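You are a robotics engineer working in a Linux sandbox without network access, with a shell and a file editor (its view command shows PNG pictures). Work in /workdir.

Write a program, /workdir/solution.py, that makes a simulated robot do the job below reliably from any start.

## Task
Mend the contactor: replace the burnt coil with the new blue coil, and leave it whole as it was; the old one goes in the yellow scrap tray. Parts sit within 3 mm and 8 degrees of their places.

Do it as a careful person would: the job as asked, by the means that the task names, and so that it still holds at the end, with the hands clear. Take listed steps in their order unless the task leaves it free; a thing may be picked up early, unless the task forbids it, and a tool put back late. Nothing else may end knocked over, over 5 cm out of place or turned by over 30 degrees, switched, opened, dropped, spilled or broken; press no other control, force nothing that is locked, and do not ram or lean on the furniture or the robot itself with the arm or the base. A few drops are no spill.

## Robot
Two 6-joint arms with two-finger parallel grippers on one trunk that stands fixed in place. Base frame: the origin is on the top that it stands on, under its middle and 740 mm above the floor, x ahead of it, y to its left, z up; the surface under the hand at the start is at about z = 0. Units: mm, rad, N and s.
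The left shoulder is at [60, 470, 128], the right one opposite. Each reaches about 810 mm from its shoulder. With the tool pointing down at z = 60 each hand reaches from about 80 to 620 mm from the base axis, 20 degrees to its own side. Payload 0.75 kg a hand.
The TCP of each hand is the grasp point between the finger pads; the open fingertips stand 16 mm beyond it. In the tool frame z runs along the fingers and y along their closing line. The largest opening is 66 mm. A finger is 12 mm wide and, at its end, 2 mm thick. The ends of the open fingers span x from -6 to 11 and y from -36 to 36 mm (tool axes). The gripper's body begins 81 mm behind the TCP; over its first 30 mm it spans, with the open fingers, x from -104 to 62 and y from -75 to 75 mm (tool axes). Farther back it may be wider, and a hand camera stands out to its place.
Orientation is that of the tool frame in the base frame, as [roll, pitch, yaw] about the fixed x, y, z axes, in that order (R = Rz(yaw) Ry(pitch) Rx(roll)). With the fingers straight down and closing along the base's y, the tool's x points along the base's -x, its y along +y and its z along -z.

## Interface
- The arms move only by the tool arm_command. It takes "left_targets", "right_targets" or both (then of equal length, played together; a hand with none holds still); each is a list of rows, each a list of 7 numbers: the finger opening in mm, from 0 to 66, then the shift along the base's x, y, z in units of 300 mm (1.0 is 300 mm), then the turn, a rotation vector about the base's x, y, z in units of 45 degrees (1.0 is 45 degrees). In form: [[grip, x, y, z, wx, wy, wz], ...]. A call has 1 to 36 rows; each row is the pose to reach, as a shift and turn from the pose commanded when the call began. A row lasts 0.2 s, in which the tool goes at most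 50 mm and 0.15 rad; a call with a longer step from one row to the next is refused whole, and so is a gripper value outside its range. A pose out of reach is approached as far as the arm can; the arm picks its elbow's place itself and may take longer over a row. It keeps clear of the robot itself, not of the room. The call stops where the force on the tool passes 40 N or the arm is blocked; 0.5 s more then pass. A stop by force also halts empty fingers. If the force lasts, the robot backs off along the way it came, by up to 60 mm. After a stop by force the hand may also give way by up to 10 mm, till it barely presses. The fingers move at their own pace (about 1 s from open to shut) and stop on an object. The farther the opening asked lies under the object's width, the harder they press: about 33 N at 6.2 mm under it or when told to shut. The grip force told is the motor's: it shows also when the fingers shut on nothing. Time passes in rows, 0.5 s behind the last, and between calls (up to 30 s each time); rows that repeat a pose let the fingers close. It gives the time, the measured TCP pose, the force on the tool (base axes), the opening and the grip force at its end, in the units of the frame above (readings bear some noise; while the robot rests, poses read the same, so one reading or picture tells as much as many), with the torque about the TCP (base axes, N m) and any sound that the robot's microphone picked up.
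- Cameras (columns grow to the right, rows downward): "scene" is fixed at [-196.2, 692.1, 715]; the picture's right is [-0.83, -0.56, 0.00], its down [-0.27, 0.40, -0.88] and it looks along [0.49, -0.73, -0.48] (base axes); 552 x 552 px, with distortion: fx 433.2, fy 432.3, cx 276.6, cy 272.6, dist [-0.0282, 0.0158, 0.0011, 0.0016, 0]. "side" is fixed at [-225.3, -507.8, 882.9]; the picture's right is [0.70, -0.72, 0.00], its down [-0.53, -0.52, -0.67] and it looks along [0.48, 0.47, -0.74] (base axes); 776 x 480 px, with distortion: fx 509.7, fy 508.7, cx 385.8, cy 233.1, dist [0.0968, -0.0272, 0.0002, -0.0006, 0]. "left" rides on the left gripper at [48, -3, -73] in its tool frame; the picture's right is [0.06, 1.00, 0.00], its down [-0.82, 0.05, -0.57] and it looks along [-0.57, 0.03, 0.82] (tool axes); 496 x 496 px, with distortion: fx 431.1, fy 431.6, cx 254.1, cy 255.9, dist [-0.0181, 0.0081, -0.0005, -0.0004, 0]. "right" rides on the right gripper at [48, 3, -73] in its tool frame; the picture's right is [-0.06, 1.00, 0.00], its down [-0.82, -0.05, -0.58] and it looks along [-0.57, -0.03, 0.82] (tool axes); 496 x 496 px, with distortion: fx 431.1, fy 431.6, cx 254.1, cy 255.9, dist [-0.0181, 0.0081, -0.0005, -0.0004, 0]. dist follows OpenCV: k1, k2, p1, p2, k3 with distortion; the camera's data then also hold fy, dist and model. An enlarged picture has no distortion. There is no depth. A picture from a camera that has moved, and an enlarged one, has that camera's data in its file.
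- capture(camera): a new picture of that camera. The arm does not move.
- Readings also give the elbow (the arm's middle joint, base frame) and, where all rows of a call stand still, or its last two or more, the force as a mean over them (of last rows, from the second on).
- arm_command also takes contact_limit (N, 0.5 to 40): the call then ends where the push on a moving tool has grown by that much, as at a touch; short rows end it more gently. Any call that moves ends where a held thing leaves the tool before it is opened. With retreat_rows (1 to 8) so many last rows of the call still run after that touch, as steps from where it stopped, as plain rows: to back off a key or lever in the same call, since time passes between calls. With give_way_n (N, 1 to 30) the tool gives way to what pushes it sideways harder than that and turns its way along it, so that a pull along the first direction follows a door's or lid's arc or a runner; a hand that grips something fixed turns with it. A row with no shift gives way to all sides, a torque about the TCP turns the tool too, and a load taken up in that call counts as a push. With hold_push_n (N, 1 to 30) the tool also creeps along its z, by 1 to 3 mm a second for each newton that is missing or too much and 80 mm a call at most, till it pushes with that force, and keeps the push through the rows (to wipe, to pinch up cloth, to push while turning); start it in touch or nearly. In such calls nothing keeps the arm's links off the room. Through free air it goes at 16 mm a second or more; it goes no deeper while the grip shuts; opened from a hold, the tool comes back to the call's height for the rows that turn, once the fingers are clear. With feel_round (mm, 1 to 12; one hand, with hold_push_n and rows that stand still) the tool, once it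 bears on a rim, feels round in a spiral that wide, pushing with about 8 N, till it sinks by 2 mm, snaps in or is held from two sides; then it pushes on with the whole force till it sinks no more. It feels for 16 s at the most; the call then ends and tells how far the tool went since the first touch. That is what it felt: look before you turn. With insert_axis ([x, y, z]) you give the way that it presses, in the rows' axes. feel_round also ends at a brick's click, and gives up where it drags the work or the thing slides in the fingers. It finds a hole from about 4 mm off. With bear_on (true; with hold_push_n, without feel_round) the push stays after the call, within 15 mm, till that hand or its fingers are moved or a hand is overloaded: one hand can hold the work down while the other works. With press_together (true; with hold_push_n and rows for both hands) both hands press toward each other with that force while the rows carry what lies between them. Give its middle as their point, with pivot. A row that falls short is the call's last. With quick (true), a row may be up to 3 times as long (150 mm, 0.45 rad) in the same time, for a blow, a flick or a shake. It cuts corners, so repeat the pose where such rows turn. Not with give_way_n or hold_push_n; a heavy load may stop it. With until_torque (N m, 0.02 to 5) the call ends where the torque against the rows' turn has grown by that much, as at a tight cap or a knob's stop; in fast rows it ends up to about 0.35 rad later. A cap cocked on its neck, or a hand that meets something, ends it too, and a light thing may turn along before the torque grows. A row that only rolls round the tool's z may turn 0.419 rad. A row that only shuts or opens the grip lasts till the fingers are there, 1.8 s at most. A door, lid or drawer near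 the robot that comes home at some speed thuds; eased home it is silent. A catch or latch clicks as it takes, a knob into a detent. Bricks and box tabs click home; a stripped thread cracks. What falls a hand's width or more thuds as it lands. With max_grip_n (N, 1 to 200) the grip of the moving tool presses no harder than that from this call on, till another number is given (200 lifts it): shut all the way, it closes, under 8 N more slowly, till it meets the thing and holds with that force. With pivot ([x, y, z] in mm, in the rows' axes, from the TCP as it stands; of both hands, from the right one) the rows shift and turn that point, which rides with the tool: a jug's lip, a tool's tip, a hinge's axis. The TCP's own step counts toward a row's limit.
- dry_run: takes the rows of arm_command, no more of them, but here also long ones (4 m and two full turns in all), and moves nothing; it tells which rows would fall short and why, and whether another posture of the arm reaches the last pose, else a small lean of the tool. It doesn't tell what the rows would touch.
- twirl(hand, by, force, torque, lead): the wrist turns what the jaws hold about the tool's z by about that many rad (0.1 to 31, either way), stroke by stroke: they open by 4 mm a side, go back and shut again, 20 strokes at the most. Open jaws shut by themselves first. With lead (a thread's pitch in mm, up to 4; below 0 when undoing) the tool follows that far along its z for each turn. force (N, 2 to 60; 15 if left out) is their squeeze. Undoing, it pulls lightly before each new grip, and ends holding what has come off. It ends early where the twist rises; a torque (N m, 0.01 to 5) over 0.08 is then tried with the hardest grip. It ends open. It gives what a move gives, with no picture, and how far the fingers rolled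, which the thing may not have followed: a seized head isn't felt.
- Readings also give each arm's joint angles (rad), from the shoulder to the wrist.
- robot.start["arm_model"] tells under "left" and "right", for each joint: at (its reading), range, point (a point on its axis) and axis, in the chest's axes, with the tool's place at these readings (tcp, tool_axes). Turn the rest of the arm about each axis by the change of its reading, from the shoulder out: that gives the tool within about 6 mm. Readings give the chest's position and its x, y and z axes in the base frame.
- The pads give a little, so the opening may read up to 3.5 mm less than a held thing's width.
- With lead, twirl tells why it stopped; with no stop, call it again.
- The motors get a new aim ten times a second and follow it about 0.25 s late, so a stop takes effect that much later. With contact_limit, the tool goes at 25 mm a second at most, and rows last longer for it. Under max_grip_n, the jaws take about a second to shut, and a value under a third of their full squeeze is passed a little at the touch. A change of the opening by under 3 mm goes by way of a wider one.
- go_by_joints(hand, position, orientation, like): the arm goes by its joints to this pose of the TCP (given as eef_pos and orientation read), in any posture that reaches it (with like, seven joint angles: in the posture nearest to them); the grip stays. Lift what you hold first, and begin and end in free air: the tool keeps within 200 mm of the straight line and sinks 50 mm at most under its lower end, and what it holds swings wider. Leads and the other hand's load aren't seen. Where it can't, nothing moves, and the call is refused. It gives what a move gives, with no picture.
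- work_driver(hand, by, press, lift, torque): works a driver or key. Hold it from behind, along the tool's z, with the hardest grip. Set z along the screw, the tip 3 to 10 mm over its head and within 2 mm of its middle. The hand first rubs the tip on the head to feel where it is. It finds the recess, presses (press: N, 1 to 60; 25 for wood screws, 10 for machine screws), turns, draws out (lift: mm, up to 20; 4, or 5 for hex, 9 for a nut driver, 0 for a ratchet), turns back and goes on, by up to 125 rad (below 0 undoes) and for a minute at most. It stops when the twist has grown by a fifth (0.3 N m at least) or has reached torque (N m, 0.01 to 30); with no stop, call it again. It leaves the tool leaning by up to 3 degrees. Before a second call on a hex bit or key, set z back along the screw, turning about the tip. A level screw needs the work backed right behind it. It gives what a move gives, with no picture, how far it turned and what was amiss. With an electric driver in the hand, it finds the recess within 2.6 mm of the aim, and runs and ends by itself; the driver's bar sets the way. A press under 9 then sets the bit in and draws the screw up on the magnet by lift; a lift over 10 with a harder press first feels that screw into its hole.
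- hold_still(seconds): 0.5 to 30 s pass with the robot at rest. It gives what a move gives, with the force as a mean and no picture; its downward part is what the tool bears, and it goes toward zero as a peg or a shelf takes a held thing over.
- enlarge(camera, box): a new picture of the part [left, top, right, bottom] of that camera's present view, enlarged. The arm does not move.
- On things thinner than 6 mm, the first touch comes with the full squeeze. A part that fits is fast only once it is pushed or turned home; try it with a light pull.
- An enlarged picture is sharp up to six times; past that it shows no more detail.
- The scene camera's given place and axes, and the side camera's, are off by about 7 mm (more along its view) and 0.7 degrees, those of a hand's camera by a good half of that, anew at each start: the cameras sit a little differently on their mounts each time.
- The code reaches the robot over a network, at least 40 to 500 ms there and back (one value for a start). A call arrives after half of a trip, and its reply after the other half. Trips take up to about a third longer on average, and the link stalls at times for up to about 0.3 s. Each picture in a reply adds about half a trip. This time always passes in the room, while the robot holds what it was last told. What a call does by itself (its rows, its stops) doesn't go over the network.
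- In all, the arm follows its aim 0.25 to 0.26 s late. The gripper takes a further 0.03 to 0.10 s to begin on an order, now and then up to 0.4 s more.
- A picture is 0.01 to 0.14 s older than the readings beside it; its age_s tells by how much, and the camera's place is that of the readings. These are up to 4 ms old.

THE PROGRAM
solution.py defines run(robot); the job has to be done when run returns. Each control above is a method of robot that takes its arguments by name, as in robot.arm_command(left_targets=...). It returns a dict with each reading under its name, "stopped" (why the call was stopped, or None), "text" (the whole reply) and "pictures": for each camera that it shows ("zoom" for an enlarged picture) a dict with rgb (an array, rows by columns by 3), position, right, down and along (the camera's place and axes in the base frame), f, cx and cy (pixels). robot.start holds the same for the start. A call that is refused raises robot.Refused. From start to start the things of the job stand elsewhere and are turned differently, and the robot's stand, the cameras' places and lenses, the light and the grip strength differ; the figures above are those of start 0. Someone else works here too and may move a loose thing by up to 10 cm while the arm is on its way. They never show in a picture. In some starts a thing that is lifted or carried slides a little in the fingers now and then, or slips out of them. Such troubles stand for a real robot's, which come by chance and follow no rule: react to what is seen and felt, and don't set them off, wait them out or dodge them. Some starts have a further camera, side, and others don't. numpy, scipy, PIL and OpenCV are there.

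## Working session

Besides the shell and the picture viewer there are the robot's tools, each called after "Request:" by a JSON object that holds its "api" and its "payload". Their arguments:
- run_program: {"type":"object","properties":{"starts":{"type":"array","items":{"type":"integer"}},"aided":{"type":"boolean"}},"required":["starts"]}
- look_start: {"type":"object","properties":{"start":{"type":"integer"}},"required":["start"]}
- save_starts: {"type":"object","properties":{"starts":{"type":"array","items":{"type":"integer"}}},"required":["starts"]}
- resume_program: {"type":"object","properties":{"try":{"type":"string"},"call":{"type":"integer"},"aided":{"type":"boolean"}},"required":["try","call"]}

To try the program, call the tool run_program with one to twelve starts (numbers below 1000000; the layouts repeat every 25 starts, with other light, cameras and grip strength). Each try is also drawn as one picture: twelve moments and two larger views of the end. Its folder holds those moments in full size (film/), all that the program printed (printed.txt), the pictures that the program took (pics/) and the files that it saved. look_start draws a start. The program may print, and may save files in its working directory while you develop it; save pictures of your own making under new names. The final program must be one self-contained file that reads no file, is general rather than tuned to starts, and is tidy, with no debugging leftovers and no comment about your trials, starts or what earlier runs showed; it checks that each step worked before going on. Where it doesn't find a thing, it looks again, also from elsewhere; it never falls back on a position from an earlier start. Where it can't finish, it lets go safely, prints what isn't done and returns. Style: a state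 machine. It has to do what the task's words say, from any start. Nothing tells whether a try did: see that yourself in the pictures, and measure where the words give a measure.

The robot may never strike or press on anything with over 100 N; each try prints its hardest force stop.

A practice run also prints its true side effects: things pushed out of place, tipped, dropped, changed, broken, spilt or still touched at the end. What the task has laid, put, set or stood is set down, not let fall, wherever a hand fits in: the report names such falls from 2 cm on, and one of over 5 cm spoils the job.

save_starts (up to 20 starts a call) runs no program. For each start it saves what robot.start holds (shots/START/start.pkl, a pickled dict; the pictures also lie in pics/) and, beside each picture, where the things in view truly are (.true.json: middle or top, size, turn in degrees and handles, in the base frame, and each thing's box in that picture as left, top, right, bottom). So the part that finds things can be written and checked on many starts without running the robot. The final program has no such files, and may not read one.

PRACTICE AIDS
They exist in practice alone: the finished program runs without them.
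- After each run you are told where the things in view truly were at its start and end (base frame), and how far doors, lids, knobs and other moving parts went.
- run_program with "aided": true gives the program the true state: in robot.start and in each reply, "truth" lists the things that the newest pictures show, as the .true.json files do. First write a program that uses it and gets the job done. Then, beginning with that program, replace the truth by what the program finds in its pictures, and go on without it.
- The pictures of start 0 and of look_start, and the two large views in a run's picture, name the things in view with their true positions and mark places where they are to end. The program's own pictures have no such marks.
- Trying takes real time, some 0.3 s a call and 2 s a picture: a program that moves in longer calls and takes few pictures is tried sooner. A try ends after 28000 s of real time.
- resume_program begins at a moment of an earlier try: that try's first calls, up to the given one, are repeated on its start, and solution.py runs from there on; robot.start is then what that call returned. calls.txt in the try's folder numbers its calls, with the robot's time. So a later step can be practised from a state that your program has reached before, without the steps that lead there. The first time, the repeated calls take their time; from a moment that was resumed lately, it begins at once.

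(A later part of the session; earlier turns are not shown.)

```bash
cd /workdir; mkdir -p tools view; cat > tools/summ.py <<'E'
import json,pickle,sys
import numpy as np
for s in range(25):
    T=json.load(open(f'shots/{s}/pics/000_scene.true.json'))['things']
    d=pickle.load(open(f'shots/{s}/start.pkl','rb'))
    print('==',s,'L',d['left_eef_pos'],'R',d['right_eef_pos'],'chest',d['chest position'],list(d['pictures']), 'scene',d['pictures']['scene']['position'], 'side',d['pictures']['side']['position'] if 'side' in d['pictures'] else None)
    for t in T:
        if any(k in t['name'] for k in ['coil','arc','yellow scrap','carrier','contact','leaflet','armature']):
            print('    ',t['name'],t.get('centre'),t['size'],t['yaw'],t.get('tilt'))
    print('     others',sorted(set(t['name'] for t in T)))
E
python3 tools/summ.py
```

```text
== 0 L [300.8, 470.0, 325.0] R [300.9, -469.8, 320.6] chest [0.1, 0.0, 127.9] ['scene', 'right', 'left', 'side'] scene [-196.2  692.1  715. ] side [-225.3 -507.8  882.9]
     new blue coil [359.0, -128.0, 13.0] [50.0, 44.0, 26.0] 43.0 0
     white coil retainer [250.0, -70.0, 51.0] [52.0, 36.0, 9.0] -90.0 0
     grey arc cover [250.0, -70.0, 90.0] [112.0, 54.0, 24.0] -90.0 0
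     burnt coil [250.0, -70.0, 33.0] [50.0, 44.0, 26.0] -90.0 0
     leaflet [554.0, 510.0, 133.0] [420.0, 193.0, 265.0] -90.0 0
     yellow scrap tray [130.0, -291.0, 15.0] [130.0, 110.0, 30.0] -55.0 0
     others ['burnt coil', 'clear fuse cover', 'green fuse', 'grey arc cover', 'insulating tape', 'leaflet', 'marker pen', 'new blue coil', 'red fuse', 'scrap tray', 'white coil retainer', 'yellow scrap tray']
== 1 L [287.4, 23.3, 249.7] R [301.9, -289.7, 329.6] chest [0.2, -0.2, 128.1] ['scene', 'right', 'left', 'side'] scene [-298.9  429.8  590.2] side [-619.4  814.9 1182.6]
     new blue coil [109.0, 4.0, 13.0] [50.0, 44.0, 26.0] -176.0 0
     white coil retainer [250.0, -70.0, 51.0] [52.0, 36.0, 9.0] -90.0 0
     red armature [250.0, -70.0, 72.0] [102.0, 32.0, 24.0] -90.0 0
     grey arc cover [250.0, -70.0, 90.0] [112.0, 54.0, 24.0] -90.0 0
     burnt coil [250.0, -70.0, 33.0] [50.0, 44.0, 26.0] -90.0 0
     leaflet [516.0, -31.0, 133.0] [420.0, 193.0, 265.0] -82.0 0
     yellow scrap tray [200.0, -255.0, 15.0] [130.0, 110.0, 30.0] -92.0 0
     others ['burnt coil', 'clear fuse cover', 'green fuse', 'grey arc cover', 'insulating tape', 'leaflet', 'new blue coil', 'red armature', 'red fuse', 'scrap tray', 'white coil retainer', 'yellow scrap tray']
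== 2 L [348.3, 57.6, 249.9] R [427.1, -392.1, 251.6] chest [-0.2, -0.1, 127.9] ['scene', 'right', 'left', 'side'] scene [-150.2 -455.1  846.2] side [ 617.6 -323.   846.2]
     new blue coil [236.0, 95.0, 13.0] [50.0, 44.0, 26.0] -149.0 0
     white coil retainer [250.0, -70.0, 51.0] [52.0, 36.0, 9.0] -90.0 0
     grey arc cover [250.0, -70.0, 90.0] [112.0, 54.0, 24.0] -90.0 0
     burnt coil [250.0, -70.0, 33.0] [50.0, 44.0, 26.0] -90.0 0
     leaflet [476.0, -80.0, 133.0] [420.0, 193.0, 265.0] -94.0 0
     yellow scrap tray [202.0, -289.0, 15.0] [130.0, 110.0, 30.0] -69.0 0
     others ['burnt coil', 'clear fuse cover', 'green fuse', 'grey arc cover', 'insulating tape', 'leaflet', 'marker pen', 'new blue coil', 'red fuse', 'scrap tray', 'white coil retainer', 'yellow scrap tray']
== 3 L [397.0, 469.4, 309.6] R [337.6, -390.4, 315.1] chest [0.1, -0.2, 128.0] ['scene', 'right', 'left', 'side'] scene [-338.5  520.9  841.6] side [-734.   904.4 1350.4]
     new blue coil [120.0, -16.0, 13.0] [50.0, 44.0, 26.0] 7.0 0
     white coil retainer [250.0, -70.0, 51.0] [52.0, 36.0, 9.0] -90.0 0
     red armature [250.0, -70.0, 72.0] [102.0, 32.0, 24.0] -90.0 0
     grey arc cover [250.0, -70.0, 90.0] [112.0, 54.0, 24.0] -90.0 0
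     burnt coil [250.0, -70.0, 33.0] [50.0, 44.0, 26.0] -90.0 0
     leaflet [554.0, 510.0, 133.0] [420.0, 193.0, 265.0] -90.0 0
     yellow scrap tray [163.0, -217.0, 15.0] [130.0, 110.0, 30.0] -113.0 0
     others ['burnt coil', 'clear fuse cover', 'green fuse', 'grey arc cover', 'insulating tape', 'leaflet', 'marker pen', 'new blue coil', 'red armature', 'red fuse', 'scrap tray', 'white coil retainer', 'yellow scrap tray']
== 4 L [286.2, 34.1, 249.9] R [291.3, -300.6, 350.9] chest [0.0, 0.1, 128.1] ['scene', 'right', 'left', 'side'] scene [-134.1  332.2  789.5] side [-418.2  766.8 1330.7]
     new blue coil [125.0, 43.0, 13.0] [50.0, 44.0, 26.0] -72.0 0
     white coil retainer [250.0, -70.0, 51.0] [52.0, 36.0, 9.0] -90.0 0
     red armature [250.0, -70.0, 72.0] [102.0, 32.0, 24.0] -90.0 0
     grey arc cover [250.0, -70.0, 90.0] [112.0, 54.0, 24.0] -90.0 0
     burnt coil [250.0, -70.0, 33.0] [50.0, 44.0, 26.0] -90.0 0
     leaflet [547.0, -41.0, 133.0] [420.0, 193.0, 265.0] -81.0 0
     yellow scrap tray [318.0, -303.0, 15.0] [130.0, 110.0, 30.0] -84.0 0
     others ['burnt coil', 'clear fuse cover', 'green fuse', 'grey arc cover', 'insulating tape', 'leaflet', 'new blue coil', 'red armature', 'red fuse', 'scrap tray', 'white coil retainer', 'yellow scrap tray']
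== 5 L [287.8, 14.4, 249.8] R [351.8, -351.9, 305.2] chest [0.0, 0.1, 127.9] ['scene', 'right', 'left', 'side'] scene [-111.4 -172.7  934.5] side [-314.1  417.9 1082.4]
     new blue coil [311.0, 90.0, 13.0] [50.0, 44.0, 26.0] 43.0 0
     white coil retainer [250.0, -70.0, 51.0] [52.0, 36.0, 9.0] -90.0 0
     grey arc cover [250.0, -70.0, 90.0] [112.0, 54.0, 24.0] -90.0 0
     burnt coil [250.0, -70.0, 33.0] [50.0, 44.0, 26.0] -90.0 0
     leaflet [491.0, -106.0, 133.0] [420.0, 193.0, 265.0] -89.0 0
     yellow scrap tray [136.0, -283.0, 15.0] [130.0, 110.0, 30.0] -114.0 0
     others ['burnt coil', 'clear fuse cover', 'green fuse', 'grey arc cover', 'insulating tape', 'leaflet', 'marker pen', 'new blue coil', 'red fuse', 'scrap tray', 'white coil retainer', 'yellow scrap tray']
== 6 L [285.5, 39.8, 250.7] R [312.9, -277.9, 317.9] chest [0.1, -0.0, 128.0] ['scene', 'right', 'left', 'side'] scene [-122.7  413.   764.1] side [593.5 377.4 717. ]
     new blue coil [310.0, 51.0, 13.0] [50.0, 44.0, 26.0] -157.0 0
     white coil retainer [250.0, -70.0, 51.0] [52.0, 36.0, 9.0] -90.0 0
     red armature [250.0, -70.0, 72.0] [102.0, 32.0, 24.0] -90.0 0
     grey arc cover [250.0, -70.0, 90.0] [112.0, 54.0, 24.0] -90.0 0
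     burnt coil [250.0, -70.0, 33.0] [50.0, 44.0, 26.0] -90.0 0
     leaflet [553.0, -68.0, 133.0] [420.0, 193.0, 265.0] -94.0 0
     yellow scrap tray [133.0, -291.0, 15.0] [130.0, 110.0, 30.0] -101.0 0
     others ['burnt coil', 'clear fuse cover', 'green fuse', 'grey arc cover', 'insulating tape', 'leaflet', 'new blue coil', 'red armature', 'red fuse', 'scrap tray', 'white coil retainer', 'yellow scrap tray']
== 7 L [343.4, 80.3, 250.4] R [307.9, -173.3, 299.5] chest [0.1, 0.1, 128.1] ['scene', 'right', 'left', 'side'] scene [-49.2 483.3 794.4] side [-204.5 -453.5  794.4]
     new blue coil [223.0, 127.0, 13.0] [50.0, 44.0, 26.0] -9.0 0
     white coil retainer [250.0, -20.0, 51.0] [52.0, 36.0, 9.0] -90.0 0
     grey arc cover [250.0, -20.0, 90.0] [112.0, 54.0, 24.0] -90.0 0
     burnt coil [250.0, -20.0, 33.0] [50.0, 44.0, 26.0] -90.0 0
     leaflet [561.0, -37.0, 133.0] [420.0, 193.0, 265.0] -101.0 0
     yellow scrap tray [126.0, -187.0, 15.0] [130.0, 110.0, 30.0] -89.0 0
     others ['burnt coil', 'clear fuse cover', 'green fuse', 'grey arc cover', 'insulating tape', 'leaflet', 'new blue coil', 'red fuse', 'scrap tray', 'white coil retainer', 'yellow scrap tray']
== 8 L [300.6, 470.2, 322.1] R [304.9, -356.9, 327.7] chest [-0.0, 0.1, 128.1] ['scene', 'right', 'left', 'side'] scene [-690.4  708.6  962. ] side [-234.7 -468.1  931.6]
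     new blue coil [113.0, -33.0, 13.0] [50.0, 44.0, 26.0] 64.0 0
     white coil retainer [250.0, -70.0, 51.0] [52.0, 36.0, 9.0] -90.0 0
     red armature [250.0, -70.0, 72.0] [102.0, 32.0, 24.0] -90.0 0
     grey arc cover [250.0, -70.0, 90.0] [112.0, 54.0, 24.0] -90.0 0
     burnt coil [250.0, -70.0, 33.0] [50.0, 44.0, 26.0] -90.0 0
     yellow scrap tray [329.0, -310.0, 15.0] [130.0, 110.0, 30.0] -56.0 0
     leaflet [554.0, 510.0, 133.0] [420.0, 193.0, 265.0] -90.0 0
     others ['burnt coil', 'clear fuse cover', 'green fuse', 'grey arc cover', 'insulating tape', 'leaflet', 'marker pen', 'new blue coil', 'red armature', 'red fuse', 'scrap tray', 'white coil retainer', 'yellow scrap tray']
== 9 L [396.1, 470.2, 267.6] R [355.7, -350.7, 273.2] chest [-0.1, -0.0, 128.0] ['scene', 'right', 'left', 'side'] scene [-729.7 -417.1  982. ] side [-290.1  892.4 1052.8]
     new blue coil [62.0, 114.0, 13.0] [50.0, 44.0, 26.0] -61.0 0
     white coil retainer [250.0, -70.0, 51.0] [52.0, 36.0, 9.0] -90.0 0
     red armature [250.0, -70.0, 72.0] [102.0, 32.0, 24.0] -90.0 0
     grey arc cover [250.0, -70.0, 90.0] [112.0, 54.0, 24.0] -90.0 0
     burnt coil [250.0, -70.0, 33.0] [50.0, 44.0, 26.0] -90.0 0
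     leaflet [554.0, 510.0, 133.0] [420.0, 193.0, 265.0] -90.0 0
     yellow scrap tray [189.0, -265.0, 15.0] [130.0, 110.0, 30.0] -95.0 0
     others ['burnt coil', 'clear fuse cover', 'green fuse', 'grey arc cover', 'insulating tape', 'leaflet', 'marker pen', 'new blue coil', 'red armature', 'red fuse', 'scrap tray', 'white coil retainer', 'yellow scrap tray']
== 10 L [287.5, 21.2, 250.0] R [384.5, -407.4, 287.8] chest [-0.2, -0.1, 127.9] ['scene', 'right', 'left', 'side'] scene [-216.2  355.5  687. ] side [-625.9  886.8 1035.2]
     new blue coil [244.0, 84.0, 13.0] [50.0, 44.0, 26.0] 85.0 0
     white coil retainer [250.0, -70.0, 51.0] [52.0, 36.0, 9.0] -90.0 0
     red armature [250.0, -70.0, 72.0] [102.0, 32.0, 24.0] -90.0 0
     grey arc cover [250.0, -70.0, 90.0] [112.0, 54.0, 24.0] -90.0 0
     burnt coil [250.0, -70.0, 33.0] [50.0, 44.0, 26.0] -90.0 0
     leaflet [497.0, -72.0, 133.0] [420.0, 193.0, 265.0] -91.0 0
     yellow scrap tray [192.0, -307.0, 15.0] [130.0, 110.0, 30.0] -118.0 0
     others ['burnt coil', 'clear fuse cover', 'green fuse', 'grey arc cover', 'insulating tape', 'leaflet', 'marker pen', 'new blue coil', 'red armature', 'red fuse', 'scrap tray', 'white coil retainer', 'yellow scrap tray']
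== 11 L [396.6, 469.6, 296.4] R [353.7, -324.1, 300.2] chest [0.1, 0.2, 127.8] ['scene', 'right', 'left', 'side'] scene [-257.6 -454.6  860.7] side [-210.2  875.  1106.5]
     new blue coil [130.0, -123.0, 13.0] [50.0, 44.0, 26.0] 72.0 0
     white coil retainer [250.0, -70.0, 51.0] [52.0, 36.0, 9.0] -90.0 0
     grey arc cover [250.0, -70.0, 90.0] [112.0, 54.0, 24.0] -90.0 0
     burnt coil [250.0, -70.0, 33.0] [50.0, 44.0, 26.0] -90.0 0
     leaflet [554.0, 510.0, 133.0] [420.0, 193.0, 265.0] -90.0 0
     yellow scrap tray [310.0, -315.0, 15.0] [130.0, 110.0, 30.0] -89.0 0
     leaflet [553.0, -11.0, 133.0] [420.0, 193.0, 265.0] -104.0 0
     others ['burnt coil', 'clear fuse cover', 'green fuse', 'grey arc cover', 'insulating tape', 'leaflet', 'marker pen', 'new blue coil', 'red fuse', 'scrap tray', 'white coil retainer', 'yellow scrap tray']
== 12 L [287.1, 29.5, 250.4] R [363.3, -287.7, 251.7] chest [0.1, 0.0, 127.9] ['scene', 'right', 'left', 'side'] scene [-274.9  266.   673.3] side [-678.3  583.  1226.7]
     new blue coil [358.0, -85.0, 13.0] [50.0, 44.0, 26.0] 78.0 0
     white coil retainer [250.0, -20.0, 51.0] [52.0, 36.0, 9.0] -90.0 0
     red armature [250.0, -20.0, 72.0] [102.0, 32.0, 24.0] -90.0 0
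     grey arc cover [250.0, -20.0, 90.0] [112.0, 54.0, 24.0] -90.0 0
     burnt coil [250.0, -20.0, 33.0] [50.0, 44.0, 26.0] -90.0 0
     leaflet [523.0, -55.0, 133.0] [420.0, 193.0, 265.0] -84.0 0
     yellow scrap tray [204.0, -217.0, 15.0] [130.0, 110.0, 30.0] -90.0 0
     others ['burnt coil', 'clear fuse cover', 'green fuse', 'grey arc cover', 'insulating tape', 'leaflet', 'marker pen', 'new blue coil', 'red armature', 'red fuse', 'scrap tray', 'white coil retainer', 'yellow scrap tray']
== 13 L [288.2, 17.6, 250.0] R [299.8, -291.2, 340.6] chest [-0.0, 0.2, 128.1] ['scene', 'right', 'left', 'side'] scene [-215.5  155.1  858.4] side [-829.   700.5 1066.6]
     new blue coil [101.0, -61.0, 13.0] [50.0, 44.0, 26.0] 16.0 0
     white coil retainer [250.0, -70.0, 51.0] [52.0, 36.0, 9.0] -90.0 0
     red armature [250.0, -70.0, 72.0] [102.0, 32.0, 24.0] -90.0 0
     grey arc cover [250.0, -70.0, 90.0] [112.0, 54.0, 24.0] -90.0 0
     burnt coil [250.0, -70.0, 33.0] [50.0, 44.0, 26.0] -90.0 0
     leaflet [536.0, -116.0, 133.0] [420.0, 193.0, 265.0] -87.0 0
     yellow scrap tray [267.0, -281.0, 15.0] [130.0, 110.0, 30.0] -124.0 0
     others ['burnt coil', 'clear fuse cover', 'green fuse', 'grey arc cover', 'insulating tape', 'leaflet', 'new blue coil', 'red armature', 'red fuse', 'scrap tray', 'white coil retainer', 'yellow scrap tray']
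== 14 L [395.7, 471.3, 245.1] R [399.6, -317.9, 251.6] chest [-0.0, -0.1, 128.1] ['scene', 'right', 'left', 'side'] scene [-247.3  562.6  832.8] side [ -24.1 -121.4 1093.4]
     new blue coil [283.0, 56.0, 13.0] [50.0, 44.0, 26.0] -98.0 0
     white coil retainer [250.0, -70.0, 51.0] [52.0, 36.0, 9.0] -90.0 0
     grey arc cover [250.0, -70.0, 90.0] [112.0, 54.0, 24.0] -90.0 0
     burnt coil [250.0, -70.0, 33.0] [50.0, 44.0, 26.0] -90.0 0
     leaflet [554.0, 510.0, 133.0] [420.0, 193.0, 265.0] -90.0 0
     leaflet [502.0, -63.0, 133.0] [420.0, 193.0, 265.0] -75.0 0
     yellow scrap tray [186.0, -313.0, 15.0] [130.0, 110.0, 30.0] -56.0 0
     others ['burnt coil', 'clear fuse cover', 'green fuse', 'grey arc cover', 'insulating tape', 'leaflet', 'marker pen', 'new blue coil', 'red fuse', 'scrap tray', 'white coil retainer', 'yellow scrap tray']
== 15 L [300.5, 470.1, 325.1] R [290.7, -301.0, 331.9] chest [0.1, -0.0, 127.9] ['scene', 'right', 'left', 'side'] scene [-411.8 -517.3  666.6] side [-384.   632.5  667.1]
     new blue coil [152.0, 4.0, 13.0] [50.0, 44.0, 26.0] -86.0 0
     white coil retainer [250.0, -70.0, 51.0] [52.0, 36.0, 9.0] -90.0 0
     red armature [250.0, -70.0, 72.0] [102.0, 32.0, 24.0] -90.0 0
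     grey arc cover [250.0, -70.0, 90.0] [112.0, 54.0, 24.0] -90.0 0
     burnt coil [250.0, -70.0, 33.0] [50.0, 44.0, 26.0] -90.0 0
     yellow scrap tray [267.0, -311.0, 15.0] [130.0, 110.0, 30.0] -102.0 0
     leaflet [554.0, 510.0, 133.0] [420.0, 193.0, 265.0] -90.0 0
     leaflet [546.0, -47.0, 133.0] [420.0, 193.0, 265.0] -91.0 0
     others ['burnt coil', 'clear fuse cover', 'green fuse', 'grey arc cover', 'insulating tape', 'leaflet', 'new blue coil', 'red armature', 'red fuse', 'scrap tray', 'white coil retainer', 'yellow scrap tray']
== 16 L [300.6, 470.3, 324.4] R [246.9, -377.5, 369.4] chest [0.1, -0.1, 128.0] ['scene', 'right', 'left', 'side'] scene [-659.8 -478.8  958.5] side [-187.4  656.3  747.6]
     new blue coil [148.0, -111.0, 13.0] [50.0, 44.0, 26.0] 143.0 0
     white coil retainer [250.0, -120.0, 51.0] [52.0, 36.0, 9.0] -90.0 0
     red armature [250.0, -120.0, 72.0] [102.0, 32.0, 24.0] -90.0 0
     grey arc cover [250.0, -120.0, 90.0] [112.0, 54.0, 24.0] -90.0 0
     burnt coil [250.0, -120.0, 33.0] [50.0, 44.0, 26.0] -90.0 0
     leaflet [554.0, 460.0, 133.0] [420.0, 193.0, 265.0] -90.0 0
     yellow scrap tray [145.0, -253.0, 15.0] [130.0, 110.0, 30.0] -123.0 0
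     others ['burnt coil', 'clear fuse cover', 'green fuse', 'grey arc cover', 'insulating tape', 'leaflet', 'new blue coil', 'red armature', 'red fuse', 'scrap tray', 'white coil retainer', 'yellow scrap tray']
== 17 L [332.1, 118.9, 250.9] R [315.8, -157.0, 251.3] chest [-0.0, 0.1, 127.9] ['scene', 'right', 'left', 'side'] scene [-254.7  468.6  625.7] side [-641.9  998.8  989.3]
     new blue coil [120.0, 114.0, 13.0] [50.0, 44.0, 26.0] 95.0 0
     white coil retainer [250.0, -20.0, 51.0] [52.0, 36.0, 9.0] -90.0 0
     red armature [250.0, -20.0, 72.0] [102.0, 32.0, 24.0] -90.0 0
     grey arc cover [250.0, -20.0, 90.0] [112.0, 54.0, 24.0] -90.0 0
     burnt coil [250.0, -20.0, 33.0] [50.0, 44.0, 26.0] -90.0 0
     yellow scrap tray [186.0, -230.0, 15.0] [130.0, 110.0, 30.0] -56.0 0
     leaflet [522.0, -37.0, 133.0] [420.0, 193.0, 265.0] -87.0 0
     others ['burnt coil', 'clear fuse cover', 'green fuse', 'grey arc cover', 'insulating tape', 'leaflet', 'new blue coil', 'red armature', 'red fuse', 'scrap tray', 'white coil retainer', 'yellow scrap tray']
== 18 L [288.4, 15.4, 250.1] R [308.5, -282.5, 252.3] chest [0.1, -0.0, 128.1] ['scene', 'right', 'left', 'side'] scene [-330.2  613.3  809.1] side [544.1 422.  615.9]
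     new blue coil [238.0, 76.0, 13.0] [50.0, 44.0, 26.0] -6.0 0
     white coil retainer [250.0, -70.0, 51.0] [52.0, 36.0, 9.0] -90.0 0
     red armature [250.0, -70.0, 72.0] [102.0, 32.0, 24.0] -90.0 0
     grey arc cover [250.0, -70.0, 90.0] [112.0, 54.0, 24.0] -90.0 0
     burnt coil [250.0, -70.0, 33.0] [50.0, 44.0, 26.0] -90.0 0
     yellow scrap tray [246.0, -267.0, 15.0] [130.0, 110.0, 30.0] -69.0 0
     leaflet [519.0, -54.0, 133.0] [420.0, 193.0, 265.0] -76.0 0
     others ['burnt coil', 'clear fuse cover', 'green fuse', 'grey arc cover', 'insulating tape', 'leaflet', 'marker pen', 'new blue coil', 'red armature', 'red fuse', 'scrap tray', 'white coil retainer', 'yellow scrap tray']
== 19 L [396.0, 470.1, 247.0] R [329.0, -256.9, 252.2] chest [-0.2, 0.1, 128.0] ['scene', 'right', 'left', 'side'] scene [-691.2 1357.5  681. ] side [-145.3 -377.5  891.5]
     new blue coil [322.0, 28.0, 13.0] [50.0, 44.0, 26.0] -26.0 0
     white coil retainer [250.0, -70.0, 51.0] [52.0, 36.0, 9.0] -90.0 0
     red armature [250.0, -70.0, 72.0] [102.0, 32.0, 24.0] -90.0 0
     grey arc cover [250.0, -70.0, 90.0] [112.0, 54.0, 24.0] -90.0 0
     burnt coil [250.0, -70.0, 33.0] [50.0, 44.0, 26.0] -90.0 0
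     leaflet [554.0, 510.0, 133.0] [420.0, 193.0, 265.0] -90.0 0
     yellow scrap tray [265.0, -266.0, 15.0] [130.0, 110.0, 30.0] -85.0 0
     leaflet [522.0, -33.0, 133.0] [420.0, 193.0, 265.0] -96.0 0
     others ['burnt coil', 'clear fuse cover', 'green fuse', 'grey arc cover', 'insulating tape', 'leaflet', 'new blue coil', 'red armature', 'red fuse', 'scrap tray', 'white coil retainer', 'yellow scrap tray']
== 20 L [396.5, 469.8, 275.0] R [328.8, -457.0, 280.5] chest [0.1, 0.1, 127.9] ['scene', 'right', 'left', 'side'] scene [-574.6  686.4 1067.7] side [-1261.8  1328.2  1287.5]
     new blue coil [113.0, -79.0, 13.0] [50.0, 44.0, 26.0] 61.0 0
     white coil retainer [250.0, -120.0, 51.0] [52.0, 36.0, 9.0] -90.0 0
     red armature [250.0, -120.0, 72.0] [102.0, 32.0, 24.0] -90.0 0
     grey arc cover [250.0, -120.0, 90.0] [112.0, 54.0, 24.0] -90.0 0
     burnt coil [250.0, -120.0, 33.0] [50.0, 44.0, 26.0] -90.0 0
     leaflet [554.0, 460.0, 133.0] [420.0, 193.0, 265.0] -90.0 0
     yellow scrap tray [298.0, -316.0, 15.0] [130.0, 110.0, 30.0] -67.0 0
     others ['burnt coil', 'clear fuse cover', 'green fuse', 'grey arc cover', 'insulating tape', 'leaflet', 'marker pen', 'new blue coil', 'red armature', 'red fuse', 'scrap tray', 'white coil retainer', 'yellow scrap tray']
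== 21 L [282.7, 57.7, 291.5] R [348.9, -229.5, 251.5] chest [-0.1, -0.1, 127.9] ['scene', 'right', 'left', 'side'] scene [-193.9 -448.6  815.1] side [-85.4 568.2 633.4]
     new blue coil [233.0, 137.0, 13.0] [50.0, 44.0, 26.0] 46.0 0
     white coil retainer [250.0, -70.0, 51.0] [52.0, 36.0, 9.0] -90.0 0
     red armature [250.0, -70.0, 72.0] [102.0, 32.0, 24.0] -90.0 0
     grey arc cover [250.0, -70.0, 90.0] [112.0, 54.0, 24.0] -90.0 0
     burnt coil [250.0, -70.0, 33.0] [50.0, 44.0, 26.0] -90.0 0
     yellow scrap tray [220.0, -257.0, 15.0] [130.0, 110.0, 30.0] -104.0 0
     leaflet [482.0, 39.0, 133.0] [420.0, 193.0, 265.0] -95.0 0
     others ['burnt coil', 'clear fuse cover', 'green fuse', 'grey arc cover', 'insulating tape', 'leaflet', 'marker pen', 'new blue coil', 'red armature', 'red fuse', 'scrap tray', 'white coil retainer', 'yellow scrap tray']
== 22 L [287.3, 27.6, 250.1] R [296.1, -192.1, 281.6] chest [0.0, 0.1, 128.0] ['scene', 'right', 'left', 'side'] scene [-204.6 -432.7  782.8] side [-106.2  547.4  590.7]
     new blue coil [207.0, 131.0, 13.0] [50.0, 44.0, 26.0] -137.0 0
     white coil retainer [250.0, -70.0, 51.0] [52.0, 36.0, 9.0] -90.0 0
     grey arc cover [250.0, -70.0, 90.0] [112.0, 54.0, 24.0] -90.0 0
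     burnt coil [250.0, -70.0, 33.0] [50.0, 44.0, 26.0] -90.0 0
     leaflet [446.0, -109.0, 133.0] [420.0, 193.0, 265.0] -92.0 0
     yellow scrap tray [223.0, -230.0, 15.0] [130.0, 110.0, 30.0] -77.0 0
     others ['burnt coil', 'clear fuse cover', 'green fuse', 'grey arc cover', 'leaflet', 'new blue coil', 'red fuse', 'scrap tray', 'white coil retainer', 'yellow scrap tray']
== 23 L [285.1, 40.3, 250.5] R [292.6, -298.0, 312.6] chest [0.1, -0.1, 127.9] ['scene', 'right', 'left', 'side'] scene [-195.4 -188.2  960.9] side [-214.8  403.7  730. ]
     new blue coil [75.0, 68.0, 13.0] [50.0, 44.0, 26.0] -67.0 0
     white coil retainer [250.0, -70.0, 51.0] [52.0, 36.0, 9.0] -90.0 0
     red armature [250.0, -70.0, 72.0] [102.0, 32.0, 24.0] -90.0 0
     grey arc cover [250.0, -70.0, 90.0] [112.0, 54.0, 24.0] -90.0 0
     burnt coil [250.0, -70.0, 33.0] [50.0, 44.0, 26.0] -90.0 0
     leaflet [439.0, -54.0, 133.0] [420.0, 193.0, 265.0] -88.0 0
     yellow scrap tray [214.0, -290.0, 15.0] [130.0, 110.0, 30.0] -63.0 0
     others ['burnt coil', 'clear fuse cover', 'green fuse', 'grey arc cover', 'insulating tape', 'leaflet', 'new blue coil', 'red armature', 'red fuse', 'scrap tray', 'white coil retainer', 'yellow scrap tray']
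== 24 L [348.5, 57.3, 249.9] R [300.7, -291.1, 313.0] chest [-0.1, 0.0, 128.1] ['scene', 'right', 'left', 'side'] scene [-261.   303.3  602.9] side [-761.2  694.4 1002.1]
     new blue coil [275.0, 62.0, 13.0] [50.0, 44.0, 26.0] -173.0 0
     white coil retainer [250.0, -70.0, 51.0] [52.0, 36.0, 9.0] -90.0 0
     red armature [250.0, -70.0, 72.0] [102.0, 32.0, 24.0] -90.0 0
     grey arc cover [250.0, -70.0, 90.0] [112.0, 54.0, 24.0] -90.0 0
     burnt coil [250.0, -70.0, 33.0] [50.0, 44.0, 26.0] -90.0 0
     leaflet [533.0, 16.0, 133.0] [420.0, 193.0, 265.0] -74.0 0
     yellow scrap tray [276.0, -241.0, 15.0] [130.0, 110.0, 30.0] -78.0 0
     others ['burnt coil', 'clear fuse cover', 'green fuse', 'grey arc cover', 'insulating tape', 'leaflet', 'new blue coil', 'red armature', 'red fuse', 'scrap tray', 'white coil retainer', 'yellow scrap tray']
```

```bash
cd /workdir; cat > tools/mont.py <<'E'
import pickle,sys,cv2,numpy as np
def mont(ims,cols,sz=None):
    h=max(i.shape[0] for i in ims);w=max(i.shape[1] for i in ims)
    rows=(len(ims)+cols-1)//cols
    M=np.zeros((rows*h,cols*w,3),np.uint8)
    for k,i in enumerate(ims):
        M[(k//cols)*h:(k//cols)*h+i.shape[0],(k%cols)*w:(k%cols)*w+i.shape[1]]=i
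    return M
if __name__=='__main__':
    cam=sys.argv[1]; ss=eval(sys.argv[2]); cols=int(sys.argv[3])
    ims=[]
    for s in ss:
        d=pickle.load(open(f'shots/{s}/start.pkl','rb'))
        if cam in d['pictures']:
            im=d['pictures'][cam]['rgb'][:,:,::-1].copy()
            cv2.putText(im,str(s),(5,25),0,0.9,(0,255,255),2)
            ims.append(im)
    cv2.imwrite(sys.argv[4],mont(ims,cols))
E
python3 tools/mont.py scene "range(1,10)" 3 view/a.png; python3 tools/mont.py side "range(1,7)" 2 view/b.png
```

```text
(no output)
```

View /workdir/view/a.png

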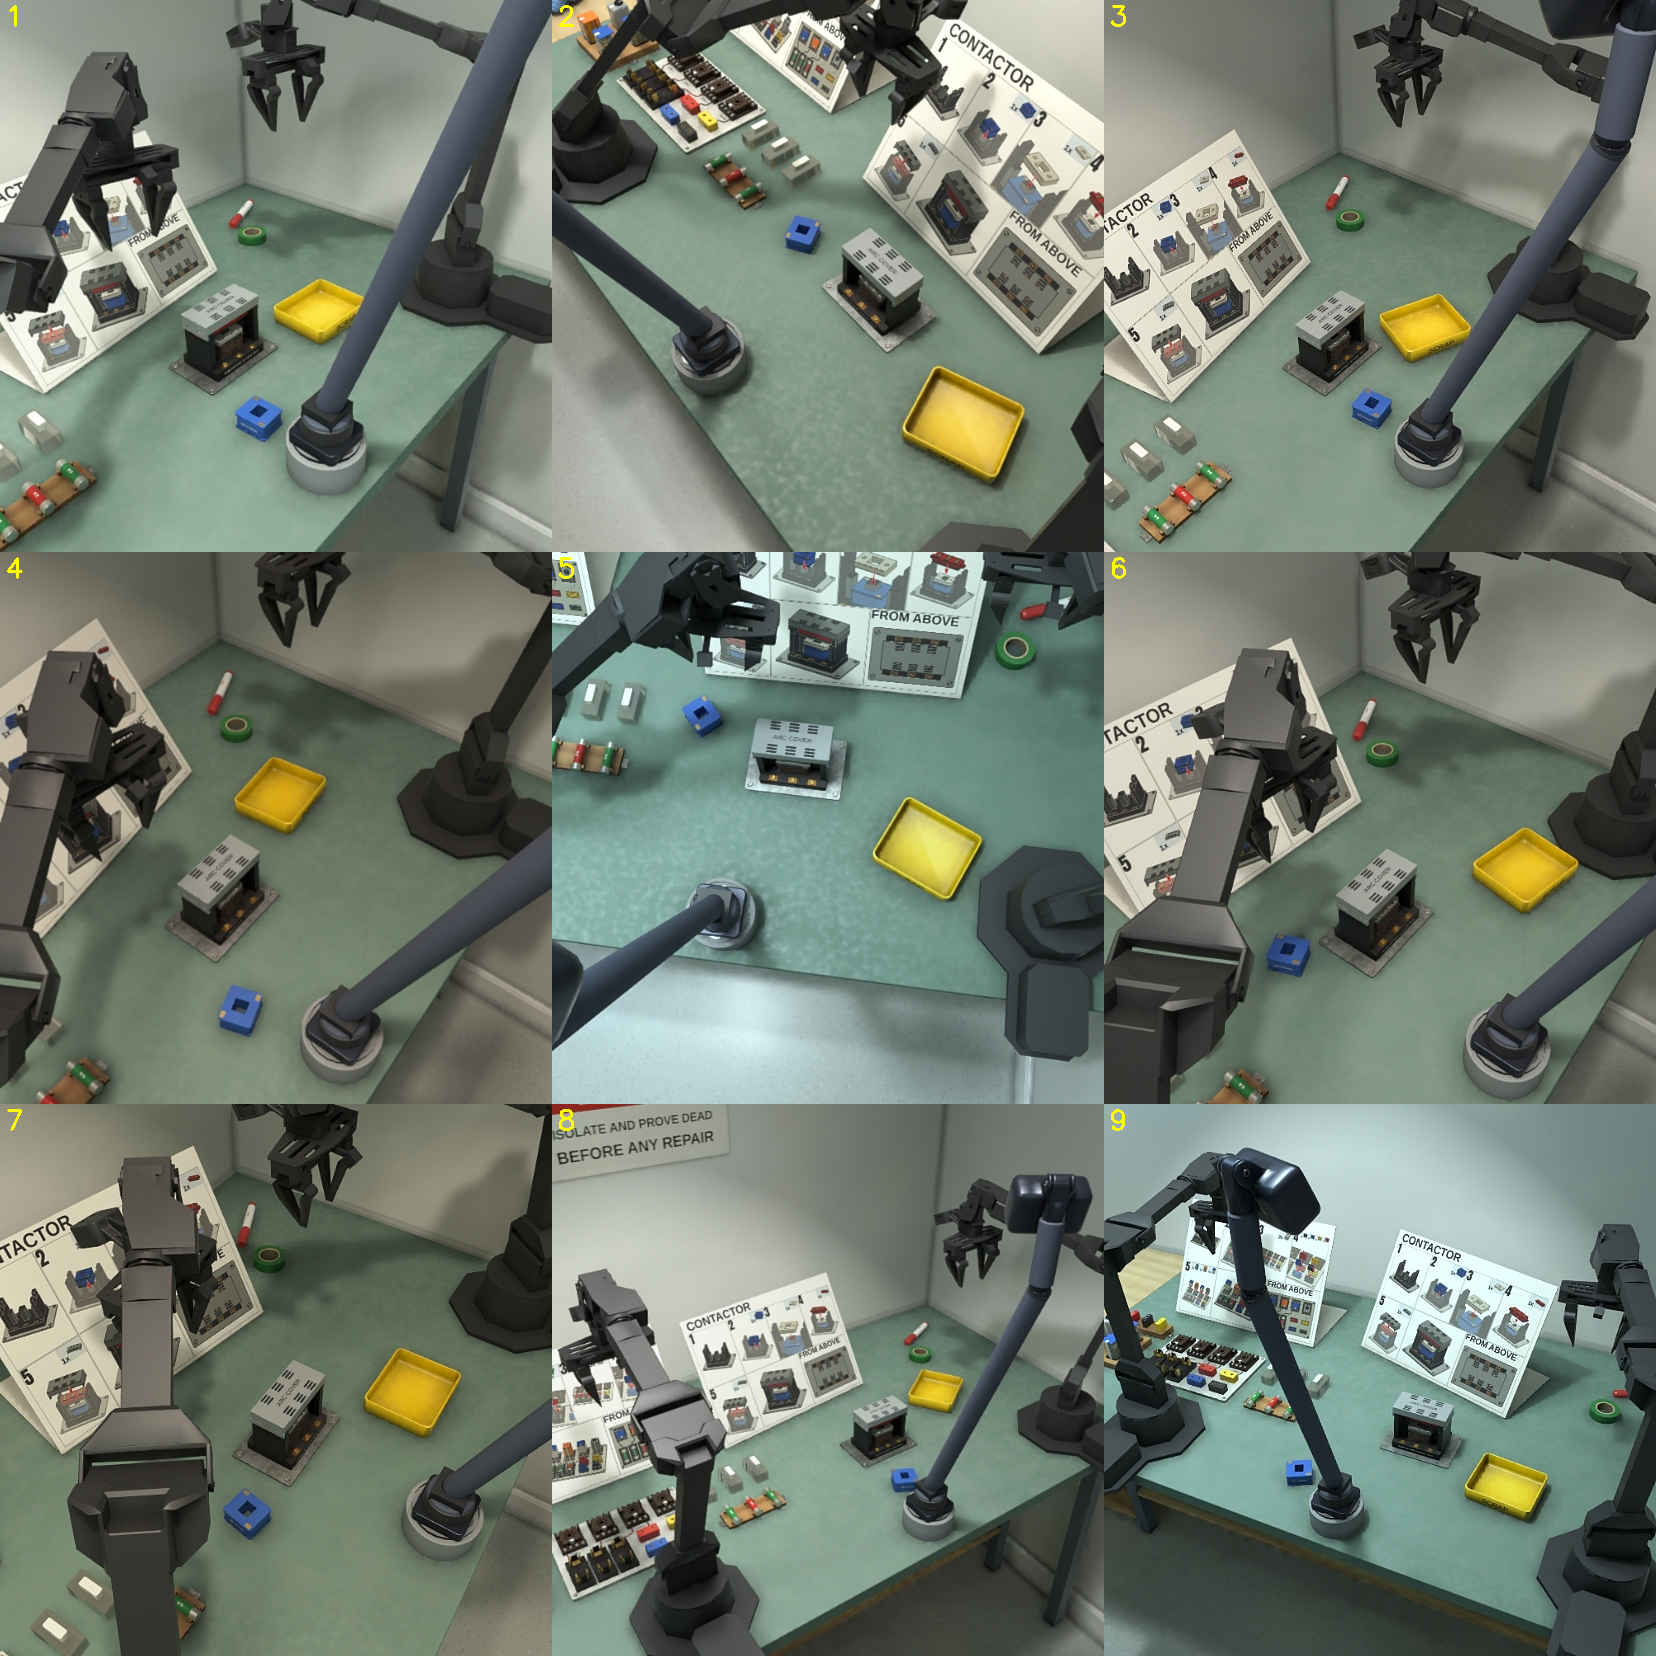

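View /workdir/view/b.png

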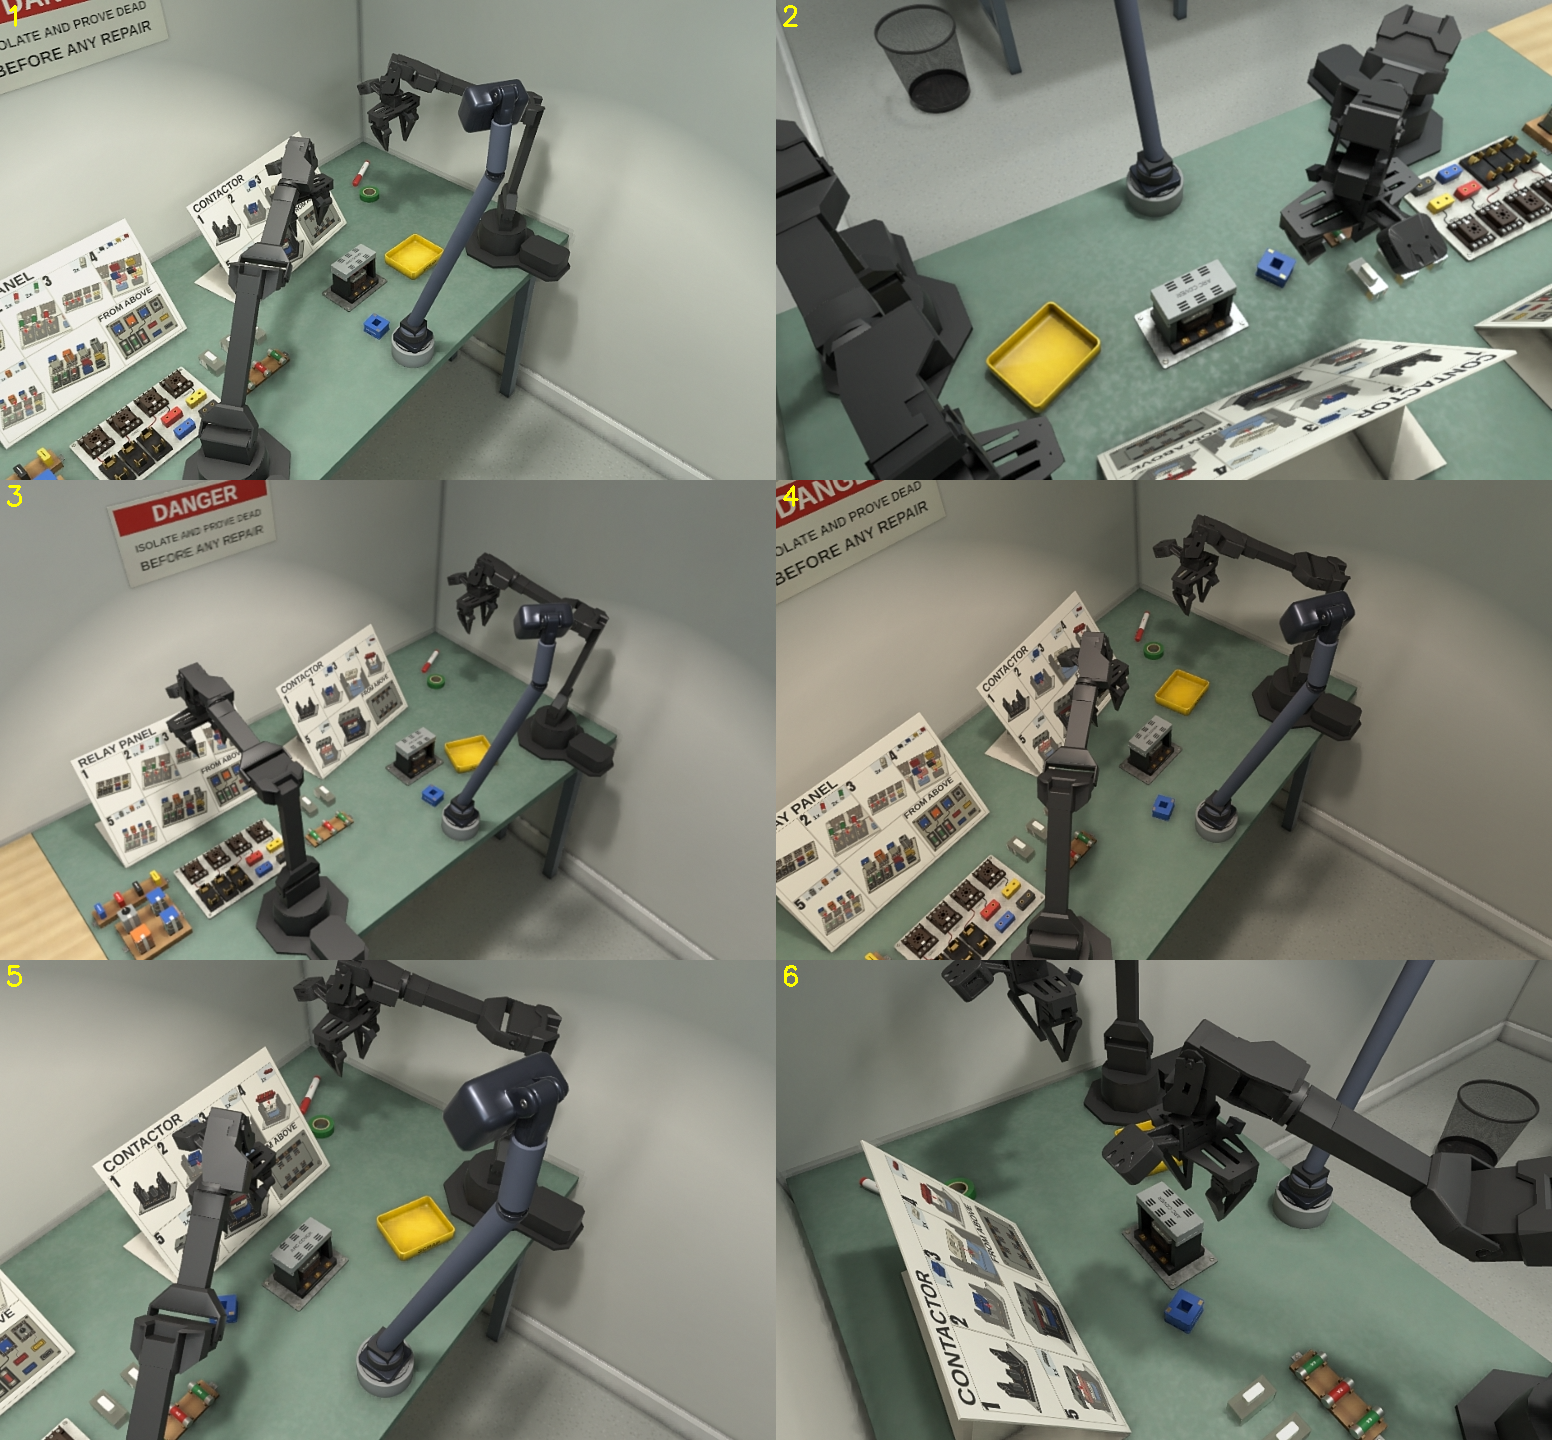

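```bash
cd /workdir; cat > solution.py <<'E'
import numpy as np, cv2
def proj(p,P):
    d=np.array(P,float)-p['position']
    z=d@p['along']; return np.array([p['cx']+p['f']*(d@p['right'])/z,p['cy']+p['f']*(d@p['down'])/z])
def run(robot):
    T=robot.start['truth']
    print(type(T)); print(T)
    for cam in ['scene','side']:
        p=robot.start['pictures'][cam]
        u=proj(p,[250,-70,50]); 
        r=robot.enlarge(camera=cam,box=[int(u[0]-60),int(u[1]-60),int(u[0]+60),int(u[1]+60)])
        print(r['text'])
        print({k:(v if k!='rgb' else v.shape) for k,v in r['pictures']['zoom'].items()})
    for b in ([130,0,290,160],[250,0,410,160],[330,0,490,160],[140,20,300,180]):
        r=robot.enlarge(camera='scene',box=b)
E
```

```text
(no output)
```

Request:
{"api": "run_program", "payload": {"starts": [5], "aided": true}}

```text
start 5: the program ran to its end; ended at 2 s after 6 calls; force stops 0; side effects: none; picture: runs/003_start5/film.png
truly, at the start (base frame, mm): new blue coil middle [311.0, 90.0, 13.0], turned 43.0 degrees; white coil retainer middle [250.0, -70.0, 51.0], turned -90.0 degrees; grey arc cover middle [250.0, -70.0, 90.0], turned -90.0 degrees; burnt coil middle [250.0, -70.0, 33.0], turned -90.0 degrees; scrap tray top [136.0, -283.0, 4.0], turned -114.0 degrees; leaflet middle [491.0, -106.0, 133.0], turned -89.0 degrees; clear fuse cover middle [320.0, 210.0, 18.0], turned -90.0 degrees; green fuse middle [220.0, 225.0, 15.0], turned -90.0 degrees; insulating tape middle [495.0, -400.0, 10.0], turned 90.0 degrees; clear fuse cover middle [320.0, 270.0, 18.0], turned -90.0 degrees; red fuse middle [220.0, 271.0, 15.0], turned -90.0 degrees; yellow scrap tray middle [136.0, -283.0, 15.0], turned -114.0 degrees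; green fuse middle [220.0, 317.0, 15.0], turned -90.0 degrees; clear fuse cover middle [320.0, 330.0, 18.0], turned -90.0 degrees; marker pen middle [595.0, -470.0, 9.0], turned 115.0 degrees
truly, at the end (base frame, mm): new blue coil middle [311.0, 90.0, 13.0], turned 43.0 degrees; white coil retainer middle [250.0, -70.0, 51.0], turned -90.0 degrees; grey arc cover middle [250.0, -70.0, 90.0], turned -90.0 degrees; burnt coil middle [250.0, -70.0, 33.0], turned -90.0 degrees; scrap tray top [136.0, -283.0, 4.0], turned -114.0 degrees; leaflet middle [491.0, -106.0, 133.0], turned -89.0 degrees; clear fuse cover middle [320.0, 210.0, 18.0], turned -90.0 degrees; green fuse middle [220.0, 225.0, 15.0], turned -90.0 degrees; insulating tape middle [495.0, -400.0, 10.0], turned 90.0 degrees; clear fuse cover middle [320.0, 270.0, 18.0], turned -90.0 degrees; red fuse middle [220.0, 271.0, 15.0], turned -90.0 degrees; yellow scrap tray middle [136.0, -283.0, 15.0], turned -114.0 degrees; green fuse middle [220.0, 317.0, 15.0], turned -90.0 degrees; clear fuse cover middle [320.0, 330.0, 18.0], turned -90.0 degrees; marker pen middle [595.0, -470.0, 9.0], turned 115.0 degrees
l retainer', 'centre': [250.0, -70.0, 51.0], 'size': [52.0, 36.0, 9.0], 'yaw': -90.0, 'tilt': 0, 'foot_top_z': [46.0, 55.0]}, {'name': 'grey arc cover', 'centre': [250.0, -70.0, 90.0], 'size': [112.0, 54.0, 24.0], 'yaw': -90.0, 'tilt': 0, 'foot_top_z': [78.0, 102.0]}, {'name': 'burnt coil', 'centre': [250.0, -70.0, 33.0], 'size': [50.0, 44.0, 26.0], 'yaw': -90.0, 'tilt': 0, 'foot_top_z': [20.0, 46.0]}, {'name': 'scrap tray', 'top': [136.0, -283.0, 4.0], 'size': [124.0, 104.0], 'yaw': -114.0}, {'name': 'leaflet', 'centre': [491.0, -106.0, 133.0], 'size': [420.0, 193.0, 265.0], 'yaw': -89.0, 'tilt':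 0, 'foot_top_z': [0.0, 265.0]}, {'name': 'clear fuse cover', 'centre': [320.0, 210.0, 18.0], 'size': [28.0, 64.0, 36.0], 'yaw': -90.0, 'tilt': 0, 'foot_top_z': [0.0, 36.0]}, {'name': 'green fuse', 'centre': [220.0, 225.0, 15.0], 'size': [14.0, 51.0, 14.0], 'yaw': -90.0, 'tilt': 7, 'foot_top_z': [7.0, 23.0]}, {'name': 'insulating tape', 'centre': [495.0, -400.0, 10.0], 'size': [62.0, 62.0, 19.0], 'yaw': 90.0, 'tilt': 0, 'foot_top_z': [0.0, 19.0]}, {'name': 'clear fuse cover', 'centre': [320.0, 270.0, 18.0], 'size': [28.0, 64.0, 36.0], 'yaw': -90.0, 'tilt': 0, 'foot_top_z': [0.0, 36.0]}, {'name': 'red fuse', 'centre': [220.0, 271.0, 15.0], 'size': [14.0, 51.0, 14.0], 'yaw': -90.0, 'tilt': 7, 'foot_top_z': [7.0, 23.0]}, {'name': 'yellow scrap tray', 'centre': [136.0, -283.0, 15.0], 'size': [130.0, 110.0, 30.0], 'yaw': -114.0, 'tilt': 0, 'foot_top_z': [0.0, 30.0]}, {'name': 'green fuse', 'centre': [220.0, 317.0, 15.0], 'size': [14.0, 51.0, 14.0], 'yaw': -90.0, 'tilt': 7, 'foot_top_z': [7.0, 23.0]}, {'name': 'clear fuse cover', 'centre': [320.0, 330.0, 18.0], 'size': [28.0, 64.0, 36.0], 'yaw': -90.0, 'tilt': 0, 'foot_top_z': [0.0, 36.0]}, {'name': 'marker pen', 'centre': [595.0, -470.0, 9.0], 'size': [135.0, 20.0, 18.0], 'yaw': 115.0, 'tilt': 0, 'foot_top_z': [0.0, 18.0]}]
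4.57 times; it has an f, cx and cy of its own
{'position': array([-111.4, -172.7,  934.5]), 'right': array([ 0.1224, -0.9925,  0.    ]), 'down': array([-0.9519, -0.1174, -0.2829]), 'along': array([ 0.2808,  0.0346, -0.9591]), 'f': 2905.3, 'cx': 453.3, 'cy': 600.4, 'age_s': 0.117, 'rgb': (552, 552, 3)}
4.02 times; it has an f, cx and cy of its own
{'position': array([-314.1,  417.9, 1082.4]), 'right': array([-0.7965, -0.6047,  0.    ]), 'down': array([-0.4548,  0.5991, -0.6589]), 'along': array([ 0.3984, -0.5248, -0.7522]), 'f': 2607.5, 'cx': 707.0, 'cy': -27.8, 'age_s': 0.075, 'rgb': (481, 776, 3)}
```

```bash
cd /workdir; ls -R runs/003_start5; cat runs/003_start5/calls.txt; cat > tools/m2.py <<'E'
import sys,cv2,glob
sys.path.insert(0,'/workdir/tools')
from mont import mont
out=sys.argv[1]; cols=int(sys.argv[2])
ims=[]
for f in sys.argv[3:]:
    im=cv2.imread(f); cv2.putText(im,f.split('/')[-1][:-4],(5,20),0,0.6,(0,255,255),2); ims.append(im)
cv2.imwrite(out,mont(ims,cols))
E
python3 tools/m2.py view/a.png 3 runs/003_start5/pics/*zoom*.png
```

```text
runs/003_start5:
calls.txt
film
film.png
pics
printed.txt
solution.py

runs/003_start5/film:
00_0s.png
01_0s.png
02_0s.png
03_0s.png
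04_0s.png
05_0s.png
06_2s.png
07_2s.png
08_2s.png
09_2s.png
10_2s.png
11_2s.png

runs/003_start5/pics:
000_left.json
000_left.png
000_right.json
000_right.png
000_scene.json
000_scene.png
000_side.json
000_side.png
001_zoom.json
001_zoom.png
002_zoom.json
002_zoom.png
003_zoom.json
003_zoom.png
004_zoom.json
004_zoom.png
005_zoom.json
005_zoom.png
006_zoom.json
006_zoom.png
1 0.2 s enlarge
2 0.6 s enlarge
3 0.9 s enlarge
4 1.3 s enlarge
5 1.6 s enlarge
6 2.0 s enlarge
```

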